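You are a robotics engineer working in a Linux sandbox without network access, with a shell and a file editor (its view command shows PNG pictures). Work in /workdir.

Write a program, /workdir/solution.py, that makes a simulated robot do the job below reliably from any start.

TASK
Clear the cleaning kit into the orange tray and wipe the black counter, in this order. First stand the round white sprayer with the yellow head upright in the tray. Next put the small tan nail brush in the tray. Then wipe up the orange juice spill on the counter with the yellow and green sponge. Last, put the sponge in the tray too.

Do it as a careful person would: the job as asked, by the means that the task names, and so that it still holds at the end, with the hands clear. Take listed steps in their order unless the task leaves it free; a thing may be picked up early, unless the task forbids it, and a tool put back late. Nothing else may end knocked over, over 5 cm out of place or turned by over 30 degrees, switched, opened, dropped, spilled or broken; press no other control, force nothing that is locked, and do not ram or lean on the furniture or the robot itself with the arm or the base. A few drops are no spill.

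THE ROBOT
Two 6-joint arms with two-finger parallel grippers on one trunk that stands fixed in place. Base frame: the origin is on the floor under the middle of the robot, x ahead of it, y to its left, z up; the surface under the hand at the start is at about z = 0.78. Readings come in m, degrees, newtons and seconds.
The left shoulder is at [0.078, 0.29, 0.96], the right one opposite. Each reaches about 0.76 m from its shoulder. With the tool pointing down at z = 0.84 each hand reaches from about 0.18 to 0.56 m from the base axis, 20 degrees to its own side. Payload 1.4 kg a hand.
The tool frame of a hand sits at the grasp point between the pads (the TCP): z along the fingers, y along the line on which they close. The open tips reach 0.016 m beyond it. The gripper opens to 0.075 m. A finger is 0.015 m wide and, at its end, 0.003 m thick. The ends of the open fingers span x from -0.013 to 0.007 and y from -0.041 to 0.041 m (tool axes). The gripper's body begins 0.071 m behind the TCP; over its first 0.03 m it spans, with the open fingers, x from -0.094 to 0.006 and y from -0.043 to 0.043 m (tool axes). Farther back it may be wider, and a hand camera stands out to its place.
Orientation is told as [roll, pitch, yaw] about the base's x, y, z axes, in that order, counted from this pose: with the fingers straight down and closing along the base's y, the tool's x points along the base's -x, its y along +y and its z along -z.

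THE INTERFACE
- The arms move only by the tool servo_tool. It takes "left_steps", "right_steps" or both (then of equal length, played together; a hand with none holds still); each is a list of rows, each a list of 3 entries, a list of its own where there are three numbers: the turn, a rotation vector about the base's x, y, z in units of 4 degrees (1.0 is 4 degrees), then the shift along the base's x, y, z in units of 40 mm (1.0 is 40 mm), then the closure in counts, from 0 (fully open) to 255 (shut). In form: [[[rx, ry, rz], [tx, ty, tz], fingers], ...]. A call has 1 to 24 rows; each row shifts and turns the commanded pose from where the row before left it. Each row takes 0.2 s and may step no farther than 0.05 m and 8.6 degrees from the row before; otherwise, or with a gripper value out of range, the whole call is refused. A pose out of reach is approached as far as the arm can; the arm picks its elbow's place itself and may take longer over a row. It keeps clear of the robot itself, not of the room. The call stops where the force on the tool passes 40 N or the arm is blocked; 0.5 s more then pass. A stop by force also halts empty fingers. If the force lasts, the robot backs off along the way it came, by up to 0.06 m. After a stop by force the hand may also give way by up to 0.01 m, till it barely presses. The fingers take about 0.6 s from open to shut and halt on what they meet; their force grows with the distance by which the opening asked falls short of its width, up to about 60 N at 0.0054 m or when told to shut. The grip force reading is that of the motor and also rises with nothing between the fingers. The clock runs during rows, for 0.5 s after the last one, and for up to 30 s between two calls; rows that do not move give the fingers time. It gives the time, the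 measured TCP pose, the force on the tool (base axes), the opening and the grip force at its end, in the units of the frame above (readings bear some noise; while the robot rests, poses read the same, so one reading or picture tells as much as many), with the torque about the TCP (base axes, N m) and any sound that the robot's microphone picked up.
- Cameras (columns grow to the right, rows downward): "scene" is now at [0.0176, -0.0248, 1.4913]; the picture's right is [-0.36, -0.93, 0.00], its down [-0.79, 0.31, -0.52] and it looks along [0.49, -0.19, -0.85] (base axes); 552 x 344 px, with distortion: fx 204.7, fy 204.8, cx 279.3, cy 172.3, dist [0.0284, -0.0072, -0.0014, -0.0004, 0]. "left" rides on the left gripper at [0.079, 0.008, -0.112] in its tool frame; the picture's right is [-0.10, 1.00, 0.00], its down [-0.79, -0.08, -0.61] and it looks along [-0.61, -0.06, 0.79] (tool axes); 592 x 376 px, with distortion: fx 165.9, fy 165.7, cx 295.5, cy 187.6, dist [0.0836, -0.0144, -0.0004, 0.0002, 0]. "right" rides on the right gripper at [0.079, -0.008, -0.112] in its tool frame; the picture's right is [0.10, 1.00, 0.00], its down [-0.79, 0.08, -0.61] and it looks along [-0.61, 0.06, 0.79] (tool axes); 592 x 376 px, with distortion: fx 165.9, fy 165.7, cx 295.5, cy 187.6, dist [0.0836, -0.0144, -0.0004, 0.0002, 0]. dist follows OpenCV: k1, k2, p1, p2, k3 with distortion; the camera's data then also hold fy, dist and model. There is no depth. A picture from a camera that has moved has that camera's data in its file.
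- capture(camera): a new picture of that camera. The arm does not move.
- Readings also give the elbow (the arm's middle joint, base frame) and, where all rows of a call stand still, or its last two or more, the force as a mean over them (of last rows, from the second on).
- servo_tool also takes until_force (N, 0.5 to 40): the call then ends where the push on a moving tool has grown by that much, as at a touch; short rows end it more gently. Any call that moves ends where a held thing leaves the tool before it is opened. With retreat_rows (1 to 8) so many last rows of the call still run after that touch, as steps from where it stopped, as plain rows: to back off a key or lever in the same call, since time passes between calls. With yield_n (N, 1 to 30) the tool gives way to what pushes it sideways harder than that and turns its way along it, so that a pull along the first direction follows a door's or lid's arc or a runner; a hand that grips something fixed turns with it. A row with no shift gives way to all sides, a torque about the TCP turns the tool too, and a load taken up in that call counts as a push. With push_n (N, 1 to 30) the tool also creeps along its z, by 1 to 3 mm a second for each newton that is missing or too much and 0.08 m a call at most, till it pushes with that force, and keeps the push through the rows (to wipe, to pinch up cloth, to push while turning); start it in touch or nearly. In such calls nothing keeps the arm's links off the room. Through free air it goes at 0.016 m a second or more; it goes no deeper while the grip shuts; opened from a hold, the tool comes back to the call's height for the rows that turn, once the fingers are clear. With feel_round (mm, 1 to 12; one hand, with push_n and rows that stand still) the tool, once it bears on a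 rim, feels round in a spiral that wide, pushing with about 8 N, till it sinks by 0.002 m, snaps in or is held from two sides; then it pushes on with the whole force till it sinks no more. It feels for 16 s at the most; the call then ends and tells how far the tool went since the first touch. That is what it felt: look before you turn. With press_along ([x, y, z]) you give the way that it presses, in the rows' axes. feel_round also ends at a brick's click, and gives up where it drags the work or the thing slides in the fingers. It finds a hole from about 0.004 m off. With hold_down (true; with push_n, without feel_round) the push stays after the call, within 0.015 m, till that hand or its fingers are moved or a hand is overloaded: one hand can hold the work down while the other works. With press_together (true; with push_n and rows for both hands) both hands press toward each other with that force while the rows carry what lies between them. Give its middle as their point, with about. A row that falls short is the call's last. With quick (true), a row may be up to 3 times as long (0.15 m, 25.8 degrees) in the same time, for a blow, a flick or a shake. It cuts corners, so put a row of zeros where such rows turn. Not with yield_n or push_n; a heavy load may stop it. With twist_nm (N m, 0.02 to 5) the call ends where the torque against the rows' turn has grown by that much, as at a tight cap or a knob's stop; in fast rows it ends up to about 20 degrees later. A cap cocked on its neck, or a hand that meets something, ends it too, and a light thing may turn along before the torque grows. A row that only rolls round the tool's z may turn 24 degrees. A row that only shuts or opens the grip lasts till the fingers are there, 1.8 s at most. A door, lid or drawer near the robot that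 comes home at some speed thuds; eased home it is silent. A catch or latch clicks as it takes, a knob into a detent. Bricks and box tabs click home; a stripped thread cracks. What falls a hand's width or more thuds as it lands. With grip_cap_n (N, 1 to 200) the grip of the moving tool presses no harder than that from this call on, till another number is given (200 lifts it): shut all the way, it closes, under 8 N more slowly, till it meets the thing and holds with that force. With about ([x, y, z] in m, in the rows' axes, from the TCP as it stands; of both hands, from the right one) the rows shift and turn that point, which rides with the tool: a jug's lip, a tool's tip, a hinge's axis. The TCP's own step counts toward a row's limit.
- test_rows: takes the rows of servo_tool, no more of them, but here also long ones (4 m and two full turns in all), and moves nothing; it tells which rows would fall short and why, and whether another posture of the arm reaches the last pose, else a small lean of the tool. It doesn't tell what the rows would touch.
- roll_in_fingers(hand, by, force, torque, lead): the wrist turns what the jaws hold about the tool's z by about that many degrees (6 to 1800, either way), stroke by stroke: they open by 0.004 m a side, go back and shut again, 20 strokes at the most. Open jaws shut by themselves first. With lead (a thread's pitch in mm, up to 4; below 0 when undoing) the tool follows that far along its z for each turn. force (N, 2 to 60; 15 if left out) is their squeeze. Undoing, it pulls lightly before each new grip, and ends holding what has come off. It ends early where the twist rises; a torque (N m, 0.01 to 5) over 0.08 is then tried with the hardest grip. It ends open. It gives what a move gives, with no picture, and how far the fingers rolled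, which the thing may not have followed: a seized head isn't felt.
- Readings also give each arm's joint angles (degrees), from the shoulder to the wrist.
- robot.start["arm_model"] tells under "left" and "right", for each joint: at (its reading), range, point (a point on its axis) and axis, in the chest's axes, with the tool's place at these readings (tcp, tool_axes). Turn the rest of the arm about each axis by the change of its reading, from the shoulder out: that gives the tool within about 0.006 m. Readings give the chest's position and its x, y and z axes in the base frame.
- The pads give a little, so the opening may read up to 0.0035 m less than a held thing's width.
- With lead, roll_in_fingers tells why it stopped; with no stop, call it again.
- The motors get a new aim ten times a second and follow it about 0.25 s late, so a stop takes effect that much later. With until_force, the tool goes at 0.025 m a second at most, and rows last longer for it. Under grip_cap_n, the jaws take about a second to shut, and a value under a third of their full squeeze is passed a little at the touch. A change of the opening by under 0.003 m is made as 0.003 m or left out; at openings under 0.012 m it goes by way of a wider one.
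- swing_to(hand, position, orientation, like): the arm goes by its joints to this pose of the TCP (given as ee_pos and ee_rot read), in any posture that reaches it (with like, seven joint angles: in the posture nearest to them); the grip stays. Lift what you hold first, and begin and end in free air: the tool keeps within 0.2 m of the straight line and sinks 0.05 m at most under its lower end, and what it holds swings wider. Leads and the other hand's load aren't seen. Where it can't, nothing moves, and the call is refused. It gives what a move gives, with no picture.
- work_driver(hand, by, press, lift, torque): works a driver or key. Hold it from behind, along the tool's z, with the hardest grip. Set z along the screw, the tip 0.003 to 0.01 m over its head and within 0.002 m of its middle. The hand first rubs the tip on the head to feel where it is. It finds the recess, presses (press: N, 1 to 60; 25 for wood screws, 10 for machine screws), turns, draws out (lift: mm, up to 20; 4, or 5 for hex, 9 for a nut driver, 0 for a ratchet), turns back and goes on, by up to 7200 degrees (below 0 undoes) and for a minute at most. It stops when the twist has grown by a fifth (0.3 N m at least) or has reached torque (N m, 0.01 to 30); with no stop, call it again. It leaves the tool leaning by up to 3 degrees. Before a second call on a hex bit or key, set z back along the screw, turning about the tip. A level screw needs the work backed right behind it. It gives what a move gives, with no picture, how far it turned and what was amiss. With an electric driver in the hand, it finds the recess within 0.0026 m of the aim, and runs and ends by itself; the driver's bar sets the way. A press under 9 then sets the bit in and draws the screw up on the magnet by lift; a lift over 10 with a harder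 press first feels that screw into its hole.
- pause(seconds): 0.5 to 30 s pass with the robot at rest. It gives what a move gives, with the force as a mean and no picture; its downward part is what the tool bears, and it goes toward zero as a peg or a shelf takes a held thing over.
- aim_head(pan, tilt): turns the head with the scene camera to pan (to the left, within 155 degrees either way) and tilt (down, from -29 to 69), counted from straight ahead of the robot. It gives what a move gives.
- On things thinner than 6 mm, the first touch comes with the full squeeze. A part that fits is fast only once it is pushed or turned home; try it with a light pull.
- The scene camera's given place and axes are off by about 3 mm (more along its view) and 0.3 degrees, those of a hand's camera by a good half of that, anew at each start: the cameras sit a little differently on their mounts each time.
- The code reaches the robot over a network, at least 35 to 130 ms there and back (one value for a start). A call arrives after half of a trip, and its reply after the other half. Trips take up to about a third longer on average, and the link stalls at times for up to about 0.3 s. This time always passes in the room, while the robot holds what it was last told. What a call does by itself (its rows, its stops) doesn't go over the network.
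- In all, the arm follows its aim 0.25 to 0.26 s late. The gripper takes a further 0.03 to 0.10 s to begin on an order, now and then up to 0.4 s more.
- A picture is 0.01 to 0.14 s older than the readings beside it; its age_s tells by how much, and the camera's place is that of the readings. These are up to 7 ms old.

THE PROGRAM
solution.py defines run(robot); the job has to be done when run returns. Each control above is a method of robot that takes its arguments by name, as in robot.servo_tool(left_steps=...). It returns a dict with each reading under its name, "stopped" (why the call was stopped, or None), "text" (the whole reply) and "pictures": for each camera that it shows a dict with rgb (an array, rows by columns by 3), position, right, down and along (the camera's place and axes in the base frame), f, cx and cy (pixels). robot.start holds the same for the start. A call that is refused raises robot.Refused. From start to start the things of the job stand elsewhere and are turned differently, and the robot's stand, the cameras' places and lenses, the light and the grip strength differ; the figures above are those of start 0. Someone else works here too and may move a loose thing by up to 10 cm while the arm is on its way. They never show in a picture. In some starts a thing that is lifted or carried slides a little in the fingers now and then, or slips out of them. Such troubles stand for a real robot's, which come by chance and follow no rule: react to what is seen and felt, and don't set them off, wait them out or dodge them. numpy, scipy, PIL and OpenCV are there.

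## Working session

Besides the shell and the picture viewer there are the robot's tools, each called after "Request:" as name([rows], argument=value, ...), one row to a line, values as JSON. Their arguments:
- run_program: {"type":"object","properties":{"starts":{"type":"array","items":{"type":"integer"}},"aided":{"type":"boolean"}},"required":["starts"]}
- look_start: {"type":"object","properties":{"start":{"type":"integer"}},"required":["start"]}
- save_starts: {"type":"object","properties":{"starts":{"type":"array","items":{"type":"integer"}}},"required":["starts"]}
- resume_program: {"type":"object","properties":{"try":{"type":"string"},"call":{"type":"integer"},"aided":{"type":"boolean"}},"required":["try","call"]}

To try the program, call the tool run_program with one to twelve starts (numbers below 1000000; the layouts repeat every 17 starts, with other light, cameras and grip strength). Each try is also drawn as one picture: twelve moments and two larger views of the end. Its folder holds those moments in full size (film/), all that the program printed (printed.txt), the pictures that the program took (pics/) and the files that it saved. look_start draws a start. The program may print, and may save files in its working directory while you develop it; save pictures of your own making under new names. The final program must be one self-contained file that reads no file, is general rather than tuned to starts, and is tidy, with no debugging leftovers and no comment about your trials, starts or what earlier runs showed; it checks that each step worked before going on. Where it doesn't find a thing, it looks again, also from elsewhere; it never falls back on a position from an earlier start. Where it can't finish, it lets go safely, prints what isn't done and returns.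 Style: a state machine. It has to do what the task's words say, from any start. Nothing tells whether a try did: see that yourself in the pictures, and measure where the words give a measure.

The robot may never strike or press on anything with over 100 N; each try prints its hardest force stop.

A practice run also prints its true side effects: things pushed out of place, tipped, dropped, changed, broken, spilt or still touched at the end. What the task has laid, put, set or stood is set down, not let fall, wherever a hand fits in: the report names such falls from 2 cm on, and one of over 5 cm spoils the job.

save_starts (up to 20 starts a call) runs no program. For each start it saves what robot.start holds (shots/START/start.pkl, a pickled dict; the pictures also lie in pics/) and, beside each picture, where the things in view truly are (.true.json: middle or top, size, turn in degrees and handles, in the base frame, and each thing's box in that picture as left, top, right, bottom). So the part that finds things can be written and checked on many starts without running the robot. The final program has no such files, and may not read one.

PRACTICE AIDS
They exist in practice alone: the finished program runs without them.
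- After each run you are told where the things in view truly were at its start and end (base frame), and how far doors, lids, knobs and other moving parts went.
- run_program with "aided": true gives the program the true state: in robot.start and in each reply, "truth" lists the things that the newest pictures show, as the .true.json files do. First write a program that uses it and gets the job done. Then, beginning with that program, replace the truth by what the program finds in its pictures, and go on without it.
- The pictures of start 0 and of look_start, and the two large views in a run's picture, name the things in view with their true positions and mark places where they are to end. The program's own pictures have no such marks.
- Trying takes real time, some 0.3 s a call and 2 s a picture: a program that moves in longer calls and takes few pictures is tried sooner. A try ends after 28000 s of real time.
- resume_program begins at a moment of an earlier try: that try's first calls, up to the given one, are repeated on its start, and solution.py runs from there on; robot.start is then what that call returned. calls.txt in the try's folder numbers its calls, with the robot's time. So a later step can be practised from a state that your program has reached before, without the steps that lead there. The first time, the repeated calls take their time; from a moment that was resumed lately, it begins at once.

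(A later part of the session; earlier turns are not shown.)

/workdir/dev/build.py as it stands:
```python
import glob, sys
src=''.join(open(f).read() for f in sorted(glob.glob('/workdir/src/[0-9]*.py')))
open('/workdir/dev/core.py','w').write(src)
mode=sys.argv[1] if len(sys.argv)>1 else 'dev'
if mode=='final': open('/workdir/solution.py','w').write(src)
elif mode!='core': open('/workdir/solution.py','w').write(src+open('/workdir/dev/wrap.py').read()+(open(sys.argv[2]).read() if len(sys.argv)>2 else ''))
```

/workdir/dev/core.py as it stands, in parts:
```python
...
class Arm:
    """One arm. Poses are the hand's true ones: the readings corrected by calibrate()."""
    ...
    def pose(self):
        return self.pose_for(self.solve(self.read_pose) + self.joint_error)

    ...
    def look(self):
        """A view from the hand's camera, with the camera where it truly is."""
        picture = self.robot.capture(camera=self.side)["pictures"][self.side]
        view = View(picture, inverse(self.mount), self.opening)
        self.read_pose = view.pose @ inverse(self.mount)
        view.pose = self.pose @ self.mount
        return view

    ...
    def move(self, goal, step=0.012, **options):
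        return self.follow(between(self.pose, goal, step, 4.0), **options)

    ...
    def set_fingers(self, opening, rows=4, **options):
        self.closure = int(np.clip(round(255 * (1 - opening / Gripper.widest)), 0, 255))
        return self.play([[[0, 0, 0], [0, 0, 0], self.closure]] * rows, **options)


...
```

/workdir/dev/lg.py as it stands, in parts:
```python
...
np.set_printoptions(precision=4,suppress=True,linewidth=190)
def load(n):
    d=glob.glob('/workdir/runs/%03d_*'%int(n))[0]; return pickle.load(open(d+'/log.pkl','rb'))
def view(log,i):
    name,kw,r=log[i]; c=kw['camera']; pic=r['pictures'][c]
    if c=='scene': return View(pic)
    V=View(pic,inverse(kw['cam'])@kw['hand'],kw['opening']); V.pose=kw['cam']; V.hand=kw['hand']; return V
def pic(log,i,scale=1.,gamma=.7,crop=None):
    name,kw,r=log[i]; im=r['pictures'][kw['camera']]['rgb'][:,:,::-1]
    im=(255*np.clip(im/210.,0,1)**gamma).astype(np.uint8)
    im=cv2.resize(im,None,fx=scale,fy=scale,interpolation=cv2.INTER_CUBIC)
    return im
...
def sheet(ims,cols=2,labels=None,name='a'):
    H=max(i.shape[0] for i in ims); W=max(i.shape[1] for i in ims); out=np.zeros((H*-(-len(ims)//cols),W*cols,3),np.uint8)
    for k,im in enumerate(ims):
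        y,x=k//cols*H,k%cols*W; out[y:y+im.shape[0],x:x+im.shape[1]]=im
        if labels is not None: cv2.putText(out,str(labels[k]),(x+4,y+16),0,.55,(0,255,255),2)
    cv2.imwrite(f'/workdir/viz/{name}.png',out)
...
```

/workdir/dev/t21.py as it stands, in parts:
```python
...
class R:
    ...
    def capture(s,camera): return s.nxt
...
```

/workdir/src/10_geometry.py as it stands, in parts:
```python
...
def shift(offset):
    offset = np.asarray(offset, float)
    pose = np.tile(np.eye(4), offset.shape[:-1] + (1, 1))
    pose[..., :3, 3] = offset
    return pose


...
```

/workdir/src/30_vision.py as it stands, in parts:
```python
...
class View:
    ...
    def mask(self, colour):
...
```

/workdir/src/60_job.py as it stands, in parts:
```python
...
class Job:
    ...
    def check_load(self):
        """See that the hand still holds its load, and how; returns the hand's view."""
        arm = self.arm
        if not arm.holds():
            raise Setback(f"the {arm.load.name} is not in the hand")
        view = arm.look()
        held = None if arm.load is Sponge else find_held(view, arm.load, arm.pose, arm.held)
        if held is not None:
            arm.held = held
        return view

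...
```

View /workdir/viz/a.png

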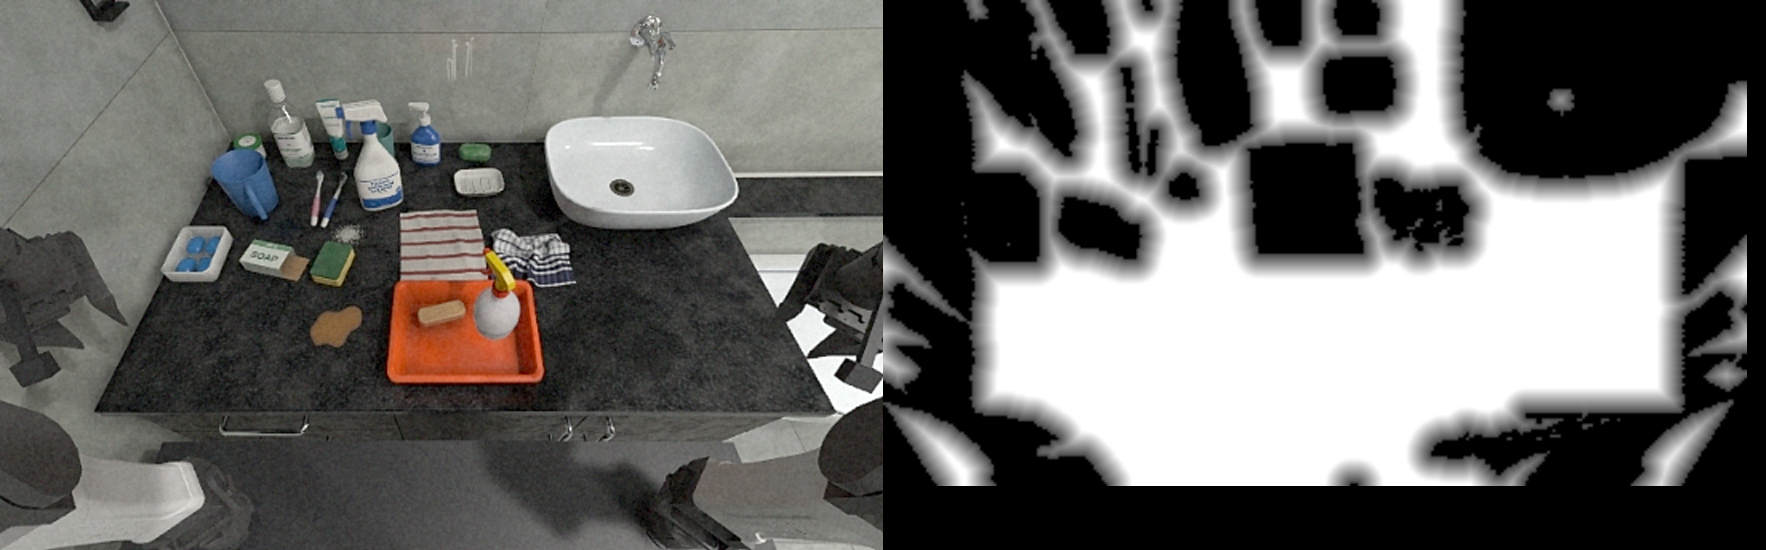

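```bash
cd /workdir; sed -i 's/held = None if arm.load is Sponge else find_held(view, arm.load, arm.pose, arm.held)/held = find_held(view, arm.load, arm.pose, arm.held) if arm.load is Sprayer else None/' src/60_job.py; python3 dev/build.py dev
```

```text
(no output)
```

Request:
run_program(starts=[7,0,1])

```text
start 7: the program ran to its end; ended at 165 s after 103 calls; force stops 0; side effects: none; picture: runs/009_start7/film.png
truly, at the start (base frame, m): water sprayer middle [0.36, -0.27, 0.851], turned -90.0 degrees; tray top [0.37, -0.03, 0.784], turned -90.0 degrees; nail brush middle [0.277, 0.25, 0.797], turned 168.0 degrees; sponge middle [0.548, 0.256, 0.796]; red trigger middle [0.36, -0.231, 0.924], turned to -0.0 degrees (shut 0.0, open 20.0); yellow spray head middle [0.36, -0.254, 0.88], turned -90.0 degrees; orange tray middle [0.37, -0.03, 0.809], turned -90.0 degrees; checked cloth middle [0.578, -0.184, 0.792], its own corners [[0.625, -0.123, 0.781], [0.501, -0.095, 0.781], [0.506, -0.281, 0.781], [0.618, -0.243, 0.781]], 52% lying open; empty soap carton middle [0.556, 0.384, 0.797], turned -104.0 degrees; red-striped cloth middle [0.615, 0.015, 0.781], its own corners [[0.504, 0.104, 0.782], [0.515, -0.089, 0.782], [0.725, -0.07, 0.781], [0.712, 0.12, 0.782]], 97% lying open
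truly, at the end (base frame, m): water sprayer middle [0.398, -0.086, 0.855], turned -148.0 degrees; tray top [0.37, -0.03, 0.784], turned -90.0 degrees; nail brush middle [0.333, 0.006, 0.801], turned 91.0 degrees; sponge middle [0.4, 0.02, 0.8]; laundry capsule middle [0.541, 0.533, 0.794], turned 4.0 degrees; empty soap carton middle [0.556, 0.384, 0.797], turned -104.0 degrees; laundry capsule middle [0.539, 0.576, 0.794], turned -2.0 degrees; yellow spray head middle [0.412, -0.078, 0.884], turned -148.0 degrees; capsule box middle [0.57, 0.555, 0.8], turned -90.0 degrees; red trigger middle [0.431, -0.066, 0.928], turned to -0.0 degrees (shut 0.0, open 20.0); laundry capsule middle [0.601, 0.534, 0.794], turned -4.0 degrees; laundry capsule middle [0.6, 0.577, 0.794], turned 3.0 degrees
truly, parts that move: red trigger turns from 0 (shut) to 20 (open) degrees: -0 at the start, -0 to -0 on the way, -0 at the end; bathroom cleaner trigger turns from 0 (shut) to 20 (open) degrees: -0 at the start, -0 to -0 on the way, -0 at the end; top counter drawer slides from 0 (shut) to 420 (open) mm: 0 at the start, 0 to 0 on the way, 0 at the end; middle counter drawer slides from 0 (shut) to 420 (open) mm: 0 at the start, 0 to 0 on the way, 0 at the end; left cupboard door turns from 0 (shut) to 100 (open) degrees: 0 at the start, 0 to 0 on the way, 0 at the end
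Done: the counter is wiped and the kit is in the tray.

start 0: the program ran to its end; ended at 208 s after 136 calls; force stops 0; side effects: sponge tipped; sponge on the floor; sponge was dropped, not set down; sponge was let fall 100 cm into its place; picture: runs/009_start0/film.png
truly, at the start (base frame, m): water sprayer middle [0.46, -0.27, 0.851], turned -90.0 degrees; tray top [0.443, -0.057, 0.784], turned 4.0 degrees; nail brush middle [0.44, 0.14, 0.797], turned -15.0 degrees; sponge middle [0.664, 0.201, 0.796]; red trigger middle [0.46, -0.231, 0.924], turned to -0.0 degrees (shut 0.0, open 20.0); yellow spray head middle [0.46, -0.254, 0.88], turned -90.0 degrees; orange tray middle [0.443, -0.057, 0.809], turned 4.0 degrees; checked cloth middle [0.678, -0.184, 0.792], its own corners [[0.725, -0.123, 0.781], [0.601, -0.095, 0.781], [0.606, -0.281, 0.781], [0.718, -0.243, 0.781]], 52% lying open
truly, at the end (base frame, m): water sprayer middle [0.501, -0.084, 0.855], turned -144.0 degrees; tray top [0.443, -0.057, 0.784], turned 4.0 degrees; nail brush middle [0.396, -0.021, 0.801], turned 3.0 degrees
truly, parts that move: red trigger turns from 0 (shut) to 20 (open) degrees: -0 at the start, -0 to -0 on the way, -0 at the end; bathroom cleaner trigger turns from 0 (shut) to 20 (open) degrees: -0 at the start, -0 to -0 on the way, -0 at the end; top counter drawer slides from 0 (shut) to 420 (open) mm: 0 at the start, 0 to 0 on the way, 0 at the end; left cupboard door turns from 0 (shut) to 100 (open) degrees: 0 at the start, 0 to 0 on the way, 0 at the end
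Setback in reach: the nail brush is not where it was
Setback in reach: the nail brush is not where it was
Setback in reach: the nail brush is not where it was
Setback in reach: the nail brush is not where it was
Setback in reach: the nail brush is not where it was
Setback in reach: the nail brush is not where it was
Not done: put the nail brush in the tray; wipe up the juice; put the sponge in the tray

start 1: the program ran to its end; ended at 189 s after 116 calls; force stops 0; side effects: sponge was laid on the spill, not wiped over it; picture: runs/009_start1/film.png
truly, at the start (base frame, m): water sprayer middle [0.46, -0.22, 0.851], turned -90.0 degrees; tray top [0.439, 0.004, 0.784], turned 80.0 degrees; nail brush middle [0.355, 0.317, 0.797], turned 108.0 degrees; sponge middle [0.619, 0.256, 0.796]; yellow spray head middle [0.46, -0.204, 0.88], turned -90.0 degrees; red trigger middle [0.46, -0.181, 0.924], turned to -0.0 degrees (shut 0.0, open 20.0); orange tray middle [0.439, 0.004, 0.809], turned 80.0 degrees
truly, at the end (base frame, m): water sprayer middle [0.456, -0.061, 0.855], turned -142.0 degrees; tray top [0.439, 0.004, 0.784], turned 80.0 degrees; nail brush middle [0.494, 0.056, 0.801], turned 82.0 degrees; sponge middle [0.619, 0.256, 0.796]
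truly, parts that move: red trigger turns from 0 (shut) to 20 (open) degrees: -0 at the start, -0 to -0 on the way, -0 at the end; bathroom cleaner trigger turns from 0 (shut) to 20 (open) degrees: -0 at the start, -0 to -0 on the way, -0 at the end; top counter drawer slides from 0 (shut) to 420 (open) mm: 0 at the start, 0 to 0 on the way, 0 at the end; middle counter drawer slides from 0 (shut) to 420 (open) mm: 0 at the start, 0 to 0 on the way, 0 at the end; left cupboard door turns from 0 (shut) to 100 (open) degrees: 0 at the start, 0 to 0 on the way, 0 at the end
Setback in grasp: the nail brush has been moved
Setback in reach: the nail brush is not where it was
Setback in reach: the nail brush is not where it was
Setback in reach: the nail brush is not where it was
Setback in reach: the nail brush is not where it was
Setback in reach: the nail brush is not where it was
Not done: put the nail brush in the tray; wipe up the juice; put the sponge in the tray
```

```bash
cd /workdir; grep -v "^  #" runs/009_start0/trace.txt | cut -c1-230 | head -40; echo; grep -v "^  #" runs/009_start1/trace.txt | cut -c1-230 | sed -n 14,45p
```

```text
STATE survey None {} juice None cpu 0.3
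    find_tray (0.451 -0.056 0.780 y4 t0)
    plan_grips lean 29 roll -5 yaw 170
STATE calibrate Sprayer {'Tray': '(0.451 -0.056 0.780 y4 t0)', 'Sprayer': '(0.468 -0.270 0.780 y91 t0)', 'Brush': '(0.449 0.141 0.780 y165 t0)', 'Sponge': '(0.670 0.201 0.780 y146 t0)'} juice None cpu 0.6
    find_tray (0.450 -0.056 0.780 y4 t0)
    calibrate (np.True_, array([-0.0202, -0.1358, -0.0617, -0.7287, -0.9171,  0.4756]), array([ 0.0051, -0.0025, -0.0025]))
STATE reach Sprayer {'Tray': '(0.451 -0.056 0.780 y4 t0)', 'Sprayer': '(0.468 -0.270 0.780 y91 t0)', 'Brush': '(0.449 0.141 0.780 y165 t0)', 'Sponge': '(0.670 0.201 0.780 y146 t0)'} juice None cpu 0.9
    plan_grips lean 29 roll -5 yaw 170
    look_closely (0.469 -0.270 0.778 y89 t0)
STATE grasp Sprayer {'Tray': '(0.451 -0.056 0.780 y4 t0)', 'Sprayer': '(0.469 -0.270 0.780 y89 t0)', 'Brush': '(0.449 0.141 0.780 y165 t0)', 'Sponge': '(0.670 0.201 0.780 y146 t0)'} juice None cpu 1.1
    look_closely (0.469 -0.268 0.777 y90 t0)
    look_closely (0.469 -0.268 0.777 y90 t0)
    find_held (array([ 0.6843, -1.2425, -0.9875]), array([-0.0023, -0.0001, -0.0004]))
STATE stow Sprayer {'Tray': '(0.451 -0.056 0.780 y4 t0)', 'Sprayer': '(0.469 -0.268 0.780 y90 t0)', 'Brush': '(0.449 0.141 0.780 y165 t0)', 'Sponge': '(0.670 0.201 0.780 y146 t0)'} juice None cpu 1.5
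    plan_spot (0.513 -0.082 0.784 y34 t0)
    find_held (array([-0.4433,  1.7536,  1.4427]), array([ 0.0028,  0.0016, -0.0015]))
    find_tray (0.450 -0.056 0.780 y4 t0)
    find_held (array([-0.0793, -1.1912,  0.6452]), array([-0.0026,  0.0001,  0.0021]))
    find_held (array([-0.0866, -0.2176,  0.4968]), array([-0.0006,  0.0001,  0.    ]))
STATE survey Sprayer {'Tray': '(0.451 -0.056 0.780 y4 t0)', 'Sprayer': '(0.513 -0.082 0.784 y34 t0)', 'Brush': '(0.449 0.141 0.780 y165 t0)', 'Sponge': '(0.670 0.201 0.780 y146 t0)'} juice None cpu 2.3
    find_tray (0.450 -0.056 0.780 y3 t0)
    plan_grips lean -20 roll 0 yaw -0
STATE calibrate Brush {'Tray': '(0.450 -0.056 0.780 y3 t0)', 'Sprayer': '(0.518 -0.086 0.784 y35 t0)', 'Brush': '(0.449 0.141 0.780 y165 t0)', 'Sponge': '(0.671 0.202 0.780 y144 t0)'} juice None cpu 2.6
    find_tray (0.450 -0.056 0.780 y4 t0)
    calibrate (np.True_, array([-0.1579,  0.1595,  0.2678,  1.1696, -1.0326,  0.2406]), array([ 0.0125,  0.0039, -0.0024]))
STATE reach Brush {'Tray': '(0.450 -0.056 0.780 y3 t0)', 'Sprayer': '(0.518 -0.086 0.784 y35 t0)', 'Brush': '(0.449 0.141 0.780 y165 t0)', 'Sponge': '(0.671 0.202 0.780 y144 t0)'} juice None cpu 2.9
    plan_grips lean -20 roll 0 yaw -0
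    look_closely (0.444 0.143 0.778 y165 t0)
STATE grasp Brush {'Tray': '(0.450 -0.056 0.780 y3 t0)', 'Sprayer': '(0.518 -0.086 0.784 y35 t0)', 'Brush': '(0.444 0.143 0.780 y165 t0)', 'Sponge': '(0.671 0.202 0.780 y144 t0)'} juice None cpu 3.1
    look_closely (0.444 0.142 0.778 y165 t0)
STATE stow Brush {'Tray': '(0.450 -0.056 0.780 y3 t0)', 'Sprayer': '(0.518 -0.086 0.784 y35 t0)', 'Brush': '(0.444 0.142 0.780 y165 t0)', 'Sponge': '(0.671 0.202 0.780 y144 t0)'} juice None cpu 3.2
    plan_spot (0.398 -0.019 0.784 y-177 t0)
    find_tray (0.450 -0.057 0.780 y3 t0)
STATE survey Brush {'Tray': '(0.450 -0.056 0.780 y3 t0)', 'Sprayer': '(0.518 -0.086 0.784 y35 t0)', 'Brush': '(0.398 -0.019 0.784 y-177 t0)', 'Sponge': '(0.671 0.202 0.780 y144 t0)'} juice None cpu 3.8
    find_tray (0.450 -0.056 0.780 y3 t0)
    plan_grips lean -35 roll 0 yaw -0
STATE reach Sponge {'Tray': '(0.450 -0.056 0.780 y3 t0)', 'Sprayer': '(0.517 -0.085 0.784 y31 t0)', 'Brush': '(0.411 -0.020 0.784 y3 t0)', 'Sponge': '(0.671 0.202 0.780 y146 t0)'} juice 318 cpu 4.2
    plan_grips lean -35 roll 0 yaw -0
    look_closely (0.666 0.203 0.780 y145 t0)
STATE grasp Sponge {'Tray': '(0.450 -0.056 0.780 y3 t0)', 'Sprayer': '(0.517 -0.085 0.784 y31 t0)', 'Brush': '(0.411 -0.020 0.784 y3 t0)', 'Sponge': '(0.666 0.203 0.780 y145 t0)'} juice 318 cpu 4.4

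STATE stow Sprayer {'Tray': '(0.444 0.007 0.780 y80 t0)', 'Sprayer': '(0.463 -0.215 0.780 y91 t0)', 'Brush': '(0.360 0.322 0.780 y109 t0)', 'Sponge': '(0.625 0.260 0.780 y165 t0)'} juice None cpu 1.3
    plan_spot (0.464 -0.057 0.784 y35 t0)
    find_held (array([-0.2218,  1.4713,  1.2552]), array([ 0.0026,  0.0012, -0.0014]))
    find_tray (0.444 0.007 0.780 y80 t0)
    find_held (array([-0.248 , -0.9705,  1.2233]), array([-0.0027,  0.0003,  0.0032]))
    find_held (array([-0.0342, -0.3164,  0.6917]), array([-0.001 ,  0.0001,  0.0004]))
STATE survey Sprayer {'Tray': '(0.444 0.007 0.780 y80 t0)', 'Sprayer': '(0.464 -0.057 0.784 y35 t0)', 'Brush': '(0.360 0.322 0.780 y109 t0)', 'Sponge': '(0.625 0.260 0.780 y165 t0)'} juice None cpu 2.1
    find_tray (0.444 0.007 0.780 y80 t0)
    plan_grips lean -20 roll 0 yaw -0
STATE calibrate Brush {'Tray': '(0.444 0.007 0.780 y80 t0)', 'Sprayer': '(0.467 -0.059 0.784 y35 t0)', 'Brush': '(0.360 0.322 0.780 y109 t0)', 'Sponge': '(0.625 0.260 0.780 y165 t0)'} juice None cpu 2.5
    find_tray (0.444 0.007 0.780 y80 t0)
    calibrate (np.True_, array([-0.4645, -0.3068,  0.051 ,  2.9875,  0.4468,  1.2159]), array([ 0.017 , -0.0047, -0.006 ]))
STATE reach Brush {'Tray': '(0.444 0.007 0.780 y80 t0)', 'Sprayer': '(0.467 -0.059 0.784 y35 t0)', 'Brush': '(0.360 0.322 0.780 y109 t0)', 'Sponge': '(0.625 0.260 0.780 y165 t0)'} juice None cpu 2.8
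    plan_grips lean -20 roll 0 yaw -0
    look_closely (0.355 0.319 0.779 y108 t0)
STATE grasp Brush {'Tray': '(0.444 0.007 0.780 y80 t0)', 'Sprayer': '(0.467 -0.059 0.784 y35 t0)', 'Brush': '(0.355 0.319 0.780 y108 t0)', 'Sponge': '(0.625 0.260 0.780 y165 t0)'} juice None cpu 3.0
    look_closely (0.394 0.279 0.778 y108 t0)
SETBACK the nail brush has been moved
STATE recover Brush {'Tray': '(0.444 0.007 0.780 y80 t0)', 'Sprayer': '(0.467 -0.059 0.784 y35 t0)', 'Brush': '(0.394 0.279 0.780 y108 t0)', 'Sponge': '(0.625 0.260 0.780 y165 t0)'} juice None cpu 3.1
STATE survey Brush {'Tray': '(0.444 0.007 0.780 y80 t0)', 'Sprayer': '(0.467 -0.059 0.784 y35 t0)', 'Brush': '(0.394 0.279 0.780 y108 t0)', 'Sponge': '(0.625 0.260 0.780 y165 t0)'} juice None cpu 3.1
    find_tray (0.444 0.007 0.780 y80 t0)
    plan_grips lean -20 roll 0 yaw -0
STATE reach Brush {'Tray': '(0.444 0.007 0.780 y80 t0)', 'Sprayer': '(0.467 -0.059 0.784 y33 t0)', 'Brush': '(0.399 0.282 0.780 y107 t0)', 'Sponge': '(0.625 0.260 0.780 y165 t0)'} juice None cpu 3.5
    plan_grips lean -20 roll 0 yaw -0
    look_closely (0.395 0.279 0.779 y108 t0)
STATE grasp Brush {'Tray': '(0.444 0.007 0.780 y80 t0)', 'Sprayer': '(0.467 -0.059 0.784 y33 t0)', 'Brush': '(0.395 0.279 0.780 y108 t0)', 'Sponge': '(0.625 0.260 0.780 y165 t0)'} juice None cpu 3.7
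    look_closely (0.396 0.279 0.779 y107 t0)
STATE stow Brush {'Tray': '(0.444 0.007 0.780 y80 t0)', 'Sprayer': '(0.467 -0.059 0.784 y33 t0)', 'Brush': '(0.396 0.279 0.780 y107 t0)', 'Sponge': '(0.625 0.260 0.780 y165 t0)'} juice None cpu 3.8
    plan_spot (0.504 0.057 0.784 y80 t0)
    find_tray (0.444 0.007 0.780 y80 t0)
STATE survey Brush {'Tray': '(0.444 0.007 0.780 y80 t0)', 'Sprayer': '(0.467 -0.059 0.784 y33 t0)', 'Brush': '(0.504 0.057 0.784 y80 t0)', 'Sponge': '(0.625 0.260 0.780 y165 t0)'} juice None cpu 4.3
    find_tray (0.444 0.007 0.780 y80 t0)
```

View /workdir/runs/009_start0/film.png

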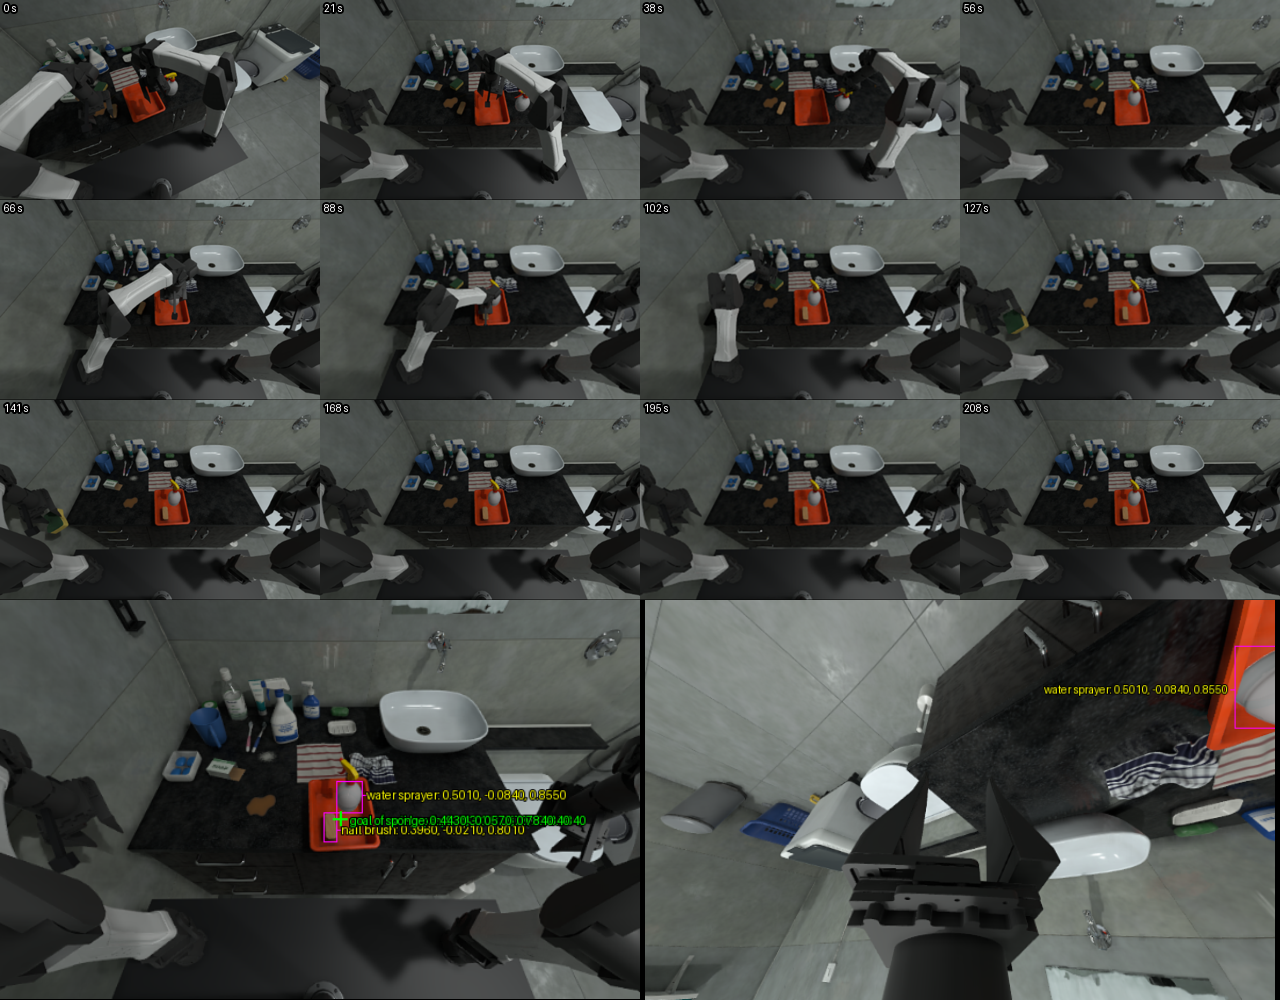

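```bash
cd /workdir; awk '/STATE grasp Sponge/{f=1} f' runs/009_start0/trace.txt | cut -c1-200 | head -42; grep -v "^  #" runs/009_start1/trace.txt | cut -c1-230 | sed -n 46,50p; python3 - <<'E'
import sys; sys.path.insert(0,'/workdir/dev')
from lg import *
def load2(n): return pickle.load(open(f'/workdir/runs/{n}/log.pkl','rb'))
log=load2('009_start0')
ids=[i for i,(n,k,r) in enumerate(log) if n=='capture' and k.get('load')=='Sponge']
sc=[i for i,(n,k,r) in enumerate(log) if n=='capture' and k['camera']=='scene' and i>ids[-1]][0]
ims=[pic(log,i) for i in ids+[sc]]
log=load2('009_start1'); sc=[i for i,(n,k,r) in enumerate(log) if n=='capture' and k['camera']=='scene'][-1]
ims.append(pic(log,sc,3)[350:726,500:1092]); V=view(log,sc); ims.append(cv2.resize(cv2.cvtColor(V.mask('tan').astype(np.uint8)*255,8),None,fx=3,fy=3)[350:726,500:1092])
sheet(ims,3)
E
```

```text
STATE grasp Sponge {'Tray': '(0.450 -0.056 0.780 y3 t0)', 'Sprayer': '(0.517 -0.085 0.784 y31 t0)', 'Brush': '(0.411 -0.020 0.784 y3 t0)', 'Sponge': '(0.666 0.203 0.780 y145 t0)'} juice 318 cpu 4.4
  #76 t103.4 servo l x3  [0.6384, 0.2172, 0.8454] [1.9, -35.8, -35.4] [-13.7, 1.9, 0.2] 0.075 0.0  
  #77 t104.2 servo l x1  [0.6391, 0.2148, 0.8462] [2.1, -36.0, -35.8] [-2.2, 0.5, 1.3] 0.075 0.0  
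  #78 capture left
    look_closely (0.667 0.202 0.778 y145 t0)
  #79 t106.1 servo l x6  [0.6585, 0.2008, 0.8136] [2.3, -36.6, -36.5] [-6.7, 0.8, 2.1] 0.075 0.1  
  #80 t108.2 servo l x6  [0.6608, 0.1997, 0.8167] [2.7, -37.0, -36.9] [-5.6, 1.2, 1.2] 0.035 7.0  
  #81 t109.6 servo l x4  [0.6553, 0.2001, 0.825] [1.7, -35.4, -36.3] [-2.7, -0.5, -3.0] 0.035 6.7  
  #82 capture left
STATE set_aside Sponge {'Tray': '(0.450 -0.056 0.780 y3 t0)', 'Sprayer': '(0.517 -0.085 0.784 y31 t0)', 'Brush': '(0.411 -0.020 0.784 y3 t0)', 'Sponge': '(0.667 0.202 0.780 y145 t0)'} juice 318 cpu 4.
    plan_counter_spot (0.547 0.342 0.780 y100 t0)
  #83 t112.7 servo l x12  [0.5428, 0.3406, 0.846] [2.2, -35.0, -80.8] [6.5, 0.4, -1.2] 0.0349 6.2  
  #84 t113.4 servo l x1  [0.5398, 0.3402, 0.8401] [2.1, -34.9, -80.8] [13.1, 1.9, -0.2] 0.0349 6.3  
  #85 capture left
  #86 t114.4 servo l x2  [0.5422, 0.3437, 0.8341] [3.5, -34.9, -81.6] [2.1, 0.6, 0.8] 0.0349 5.6  
  #87 capture left
  #88 t115.3 servo l x1  [0.5407, 0.3431, 0.8282] [3.0, -34.9, -81.7] [-0.3, -0.2, 0.4] 0.0349 6.4  
  #89 t117.1 servo l x5  [0.5423, 0.3421, 0.8134] [3.5, -34.9, -81.9] [-9.6, -3.3, 2.2] 0.035 6.9  
  #90 t119.1 servo l x4  [0.5425, 0.3426, 0.814] [3.6, -34.9, -81.9] [0.5, 0.7, 0.1] 0.072 0.0  
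  #91 t120.9 servo l x6  [0.5304, 0.3815, 0.8593] [1.9, -35.1, -80.8] [3.7, 0.7, -1.6] 0.072 0.0  
STATE survey Sponge {'Tray': '(0.450 -0.056 0.780 y3 t0)', 'Sprayer': '(0.517 -0.085 0.784 y31 t0)', 'Brush': '(0.411 -0.020 0.784 y3 t0)', 'Sponge': '(0.547 0.342 0.780 y100 t0)'} juice 318 cpu 4.6
  #92 t126.2 servo l x24  [0.2614, 0.4663, 1.0335] [0.2, -12.5, 30.5] [3.6, 3.6, 5.3] 0.072 0.0  
  #93 t127.4 servo l x3  [0.2438, 0.4628, 1.0367] [1.3, -13.4, 38.6] [3.2, 1.6, 2.0] 0.072 0.0  
  #94 capture scene
    find_tray (0.450 -0.056 0.780 y3 t0)
    plan_grips lean -20 roll 0 yaw -0
STATE reach Brush {'Tray': '(0.450 -0.056 0.780 y3 t0)', 'Sprayer': '(0.517 -0.085 0.784 y31 t0)', 'Brush': '(0.493 0.223 0.780 y120 t0)', 'Sponge': '(0.321 0.639 0.780 y128 t0)'} juice 318 cpu 5.1
  #95 t128.7 servo l x1  [0.2433, 0.4632, 1.0366] [1.2, -13.4, 39.0] [3.4, 1.7, 2.1] 0.0622 1.0  
    plan_grips lean -20 roll 0 yaw -0
  #96 t132.1 servo l x14  [0.4699, 0.2458, 0.8779] [2.0, -19.9, -60.1] [-5.9, 0.3, -0.2] 0.0622 0.4  
  #97 capture left
SETBACK the nail brush is not where it was
STATE recover Brush {'Tray': '(0.450 -0.056 0.780 y3 t0)', 'Sprayer': '(0.517 -0.085 0.784 y31 t0)', 'Brush': '(0.493 0.223 0.780 y120 t0)', 'Sponge': '(0.321 0.639 0.780 y128 t0)'} juice 318 cpu 5.2
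  #98 t134.2 servo l x4  [0.4713, 0.2447, 0.8783] [2.4, -20.1, -60.4] [-2.5, 0.5, 0.5] 0.0462 3.2  
  #99 t136.1 servo l x6  [0.4568, 0.2641, 0.9358] [1.8, -19.3, -60.5] [-4.2, -0.8, -3.1] 0.0462 3.3  
STATE survey Brush {'Tray': '(0.450 -0.056 0.780 y3 t0)', 'Sprayer': '(0.517 -0.085 0.784 y31 t0)', 'Brush': '(0.493 0.223 0.780 y120 t0)', 'Sponge': '(0.321 0.639 0.780 y128 t0)'} juice 318 cpu 5.2
  #100 t141.3 servo l x23  [0.2446, 0.4614, 1.042] [1.5, -14.3, 38.7] [0.5, -0.3, -2.0] 0.0462 2.9  
  #101 capture scene
    find_tray (0.450 -0.056 0.780 y3 t0)
    plan_grips lean -20 roll 0 yaw -0
STATE reach Brush {'Tray': '(0.450 -0.056 0.780 y3 t0)', 'Sprayer': '(0.517 -0.085 0.784 y36 t0)', 'Brush': '(0.495 0.223 0.780 y122 t0)', 'Sponge': '(0.333 0.651 0.780 y9 t0)'} juice 318 cpu 5.7
  #102 t142.8 servo l x1  [0.2445, 0.4615, 1.042] [1.5, -14.4, 38.8] [2.3, 0.5, 0.9] 0.0622 0.1  ['heard: thud']
    plan_grips lean -20 roll 0 yaw -0
STATE reach Brush {'Tray': '(0.444 0.007 0.780 y80 t0)', 'Sprayer': '(0.467 -0.059 0.784 y32 t0)', 'Brush': '(0.491 0.274 0.780 y123 t0)', 'Sponge': '(0.625 0.260 0.780 y165 t0)'} juice None cpu 4.7
    plan_grips lean -20 roll 0 yaw -0
SETBACK the nail brush is not where it was
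STATE recover Brush {'Tray': '(0.444 0.007 0.780 y80 t0)', 'Sprayer': '(0.467 -0.059 0.784 y32 t0)', 'Brush': '(0.491 0.274 0.780 y123 t0)', 'Sponge': '(0.625 0.260 0.780 y165 t0)'} juice None cpu 4.9
```

View /workdir/viz/a.png

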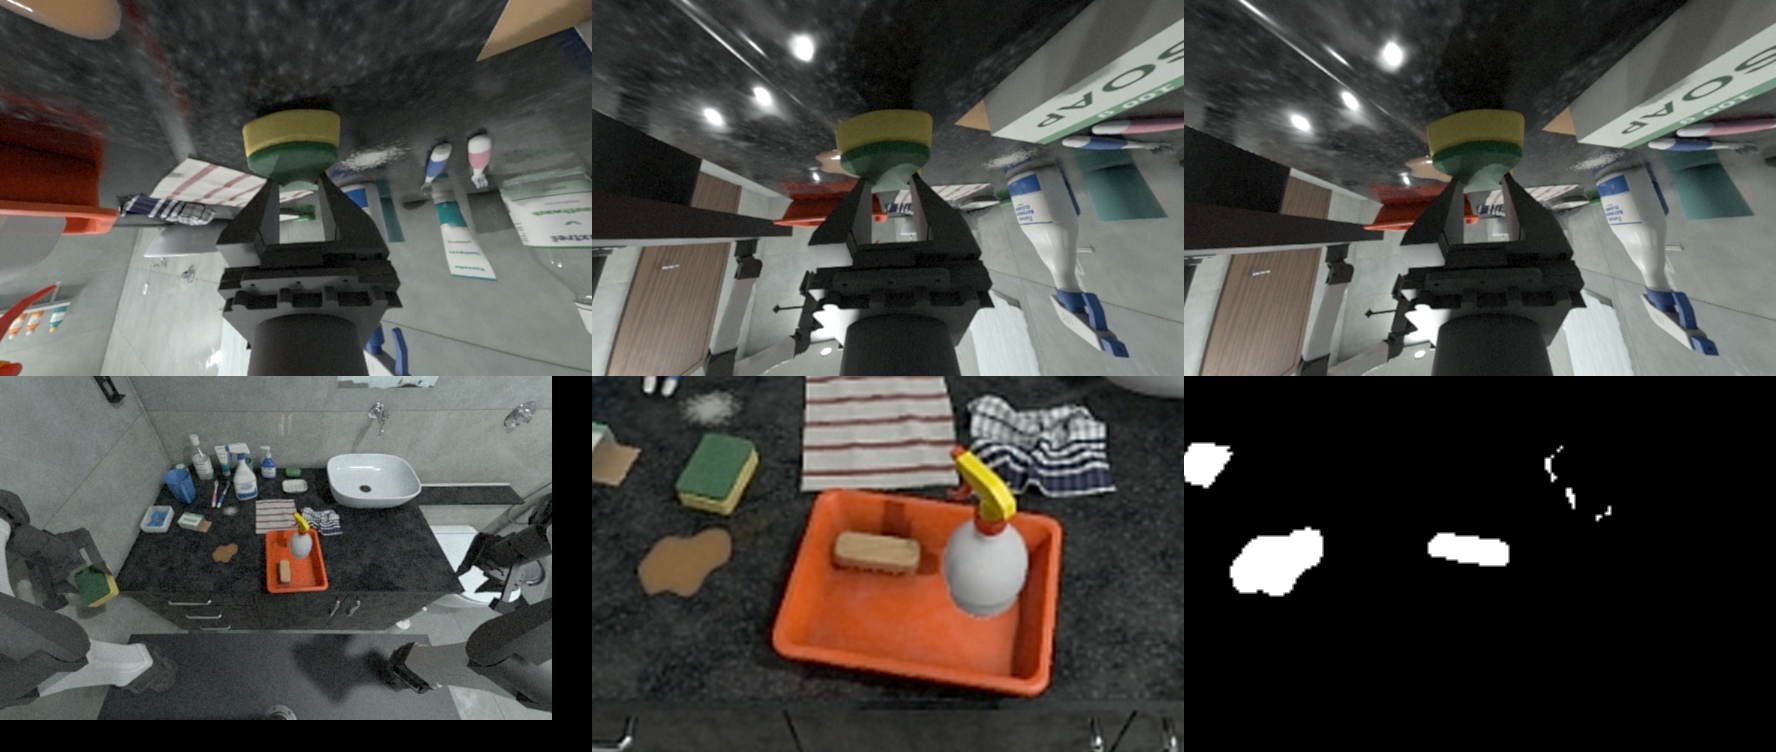

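```bash
cd /workdir; sed -n 88,93p runs/009_start0/calls.txt | cut -c1-160; cat > dev/x3.py <<'E'
@_wrapped
def run(robot):
    robot.start['pictures']={'left':robot.capture(camera='left')['pictures']['left'],'right':robot.capture(camera='right')['pictures']['right']}
    A=Arm(robot,'left'); A.closure=139; A.look()
    A.set_fingers(.072,4); A.look()
    for k in range(3):
        A.move(A.pose@shift([0,0,-.07/3])); A.look()
    robot.capture(camera='scene')
    A.set_fingers(.075,4); A.look()
E
python3 dev/build.py dev dev/x3.py; sed -i 's/^def load(n):/def load(n):\n    if isinstance(n,str) and "_" in n: return pickle.load(open(f"\/workdir\/runs\/{n.replace(chr(95),chr(95)+chr(115)+chr(116)+chr(97)+chr(114)+chr(116))}\/log.pkl","rb"))/' dev/lg.py; python3 - <<'E'
import sys; sys.path.insert(0,'/workdir/dev')
from lg import *
log=load('009_1'); sc=[i for i,(n,k,r) in enumerate(log) if n=='capture' and k['camera']=='scene'][-1]; V=view(log,sc)
for c in (258,263): print(V.hue[168:184,c].astype(int),(V.saturation[168:184,c]*100).astype(int),V.value[168:184,c].astype(int),sep='\n')
print(V.hue[178,185:195].astype(int),(V.saturation[178,185:195]*100).astype(int),V.value[178,185:195].astype(int))
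E
```

```text
88 115.3 s servo_tool
89 117.1 s servo_tool
90 119.1 s servo_tool
91 120.9 s servo_tool
92 126.2 s servo_tool
93 127.4 s servo_tool
[17 22 28 31 33 33 32 31 31 28 24 19 15 12 12 13]
[87 62 49 49 49 49 50 51 50 51 60 71 79 91 89 85]
[ 73  94 114 114 113 113 110 111 115 113  96  82  72  64  73  87]
[10 14 26 31 33 33 33 33 32 30 26 22 18 14 12 13]
[96 74 48 47 48 50 50 49 49 49 53 64 73 88 95 91]
[ 49  60 103 117 116 113 113 115 117 119 110  89  77  66  67  81]
[29 30 30 31 31 31 31 31 30 30] [52 57 60 62 63 63 64 65 64 64] [66 71 74 74 75 76 78 79 79 79]
```

Request:
resume_program(try="runs/009_start0", call=89)

```text
start 0: the program ran to its end; ended at 124 s after 14 calls; force stops 0; side effects: sponge was let fall 2 cm into its place; picture: runs/010_start0/film.png
truly, at the start (base frame, m): water sprayer middle [0.46, -0.27, 0.851], turned -90.0 degrees; tray top [0.443, -0.057, 0.784], turned 4.0 degrees; nail brush middle [0.44, 0.14, 0.797], turned -15.0 degrees; sponge middle [0.664, 0.201, 0.796]; red trigger middle [0.46, -0.231, 0.924], turned to -0.0 degrees (shut 0.0, open 20.0); yellow spray head middle [0.46, -0.254, 0.88], turned -90.0 degrees; orange tray middle [0.443, -0.057, 0.809], turned 4.0 degrees; checked cloth middle [0.678, -0.184, 0.792], its own corners [[0.725, -0.123, 0.781], [0.601, -0.095, 0.781], [0.606, -0.281, 0.781], [0.718, -0.243, 0.781]], 52% lying open
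truly, at the end (base frame, m): water sprayer middle [0.501, -0.084, 0.855], turned -144.0 degrees; tray top [0.443, -0.057, 0.784], turned 4.0 degrees; nail brush middle [0.396, -0.021, 0.801], turned 3.0 degrees; sponge middle [0.549, 0.362, 0.796]; empty soap carton middle [0.656, 0.384, 0.797], turned -104.0 degrees; top counter drawer middle [0.554, 0.365, 0.63], slid to 0.0 (shut 0.0, open 0.42); laundry capsule middle [0.639, 0.576, 0.794], turned -2.0 degrees; capsule box middle [0.67, 0.555, 0.8], turned -90.0 degrees; blue bath jug middle [0.83, 0.468, 0.84], turned -150.0 degrees; toothbrush middle [0.865, 0.335, 0.788], turned 5.0 degrees; toothbrush middle [0.86, 0.29, 0.788], turned -8.0 degrees; bathroom cleaner trigger middle [0.843, 0.204, 1.005], turned to -0.0 degrees (shut 0.0, open 20.0); bathroom cleaner middle [0.855, 0.17, 0.915], turned -70.0 degrees; red-striped cloth middle [0.715, 0.015, 0.781], its own corners [[0.604, 0.104, 0.782], [0.615, -0.089, 0.782], [0.825, -0.07, 0.781], [0.812, 0.12, 0.782]], 97% lying open; middle counter drawer middle [0.553, 0.365, 0.427], slid to 0.0 (shut 0.0, open 0.42); red trigger middle [0.533, -0.061, 0.928], turned to -0.0 degrees (shut 0.0, open 20.0)
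truly, parts that move: red trigger turns from 0 (shut) to 20 (open) degrees: -0 at the start, -0 to -0 on the way, -0 at the end; bathroom cleaner trigger turns from 0 (shut) to 20 (open) degrees: -0 at the start, -0 to -0 on the way, -0 at the end; top counter drawer slides from 0 (shut) to 420 (open) mm: 0 at the start, 0 to 0 on the way, 0 at the end; left cupboard door turns from 0 (shut) to 100 (open) degrees: 0 at the start, 0 to 0 on the way, 0 at the end; middle counter drawer slides from 0 (shut) to 420 (open) mm: 0 at the start, 0 to 0 on the way, 0 at the end
```

```bash
cd /workdir; cat runs/010_start0/trace.txt | cut -c1-160; python3 - <<'E'
import sys; sys.path.insert(0,'/workdir/dev')
from lg import *
log=load(10)
ids=[i for i,(n,k,r) in enumerate(log) if n=='capture' and 'cam' in k]
sheet([pic(log,i,2.4,.55)[150:600,450:950] for i in ids],3,ids)
E
```

```text
  #1 capture left
  #2 capture right
  #3 capture left
  #4 t119.3 servo l x4  [0.5425, 0.3426, 0.8141] [3.6, -34.9, -81.9] [-0.9, 1.4, -0.5] 0.072 0.0  
  #5 capture left
  #6 t120.4 servo l x2  [0.5356, 0.3537, 0.8229] [2.0, -35.0, -80.8] [6.5, 0.7, -0.7] 0.072 0.1  
  #7 capture left
  #8 t121.5 servo l x2  [0.5308, 0.3665, 0.8371] [1.2, -35.1, -80.3] [0.2, -0.6, -3.1] 0.072 0.1  
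  #9 capture left
  #10 t122.5 servo l x2  [0.5282, 0.3791, 0.8539] [1.1, -35.1, -80.3] [-2.0, -0.5, -2.0] 0.072 0.1  
  #11 capture left
  #12 capture scene
  #13 t124.1 servo l x4  [0.5293, 0.3802, 0.8572] [1.5, -35.1, -80.5] [-0.8, -1.1, -1.2] 0.075 0.0  
  #14 capture left
cpu 0.396399957
```

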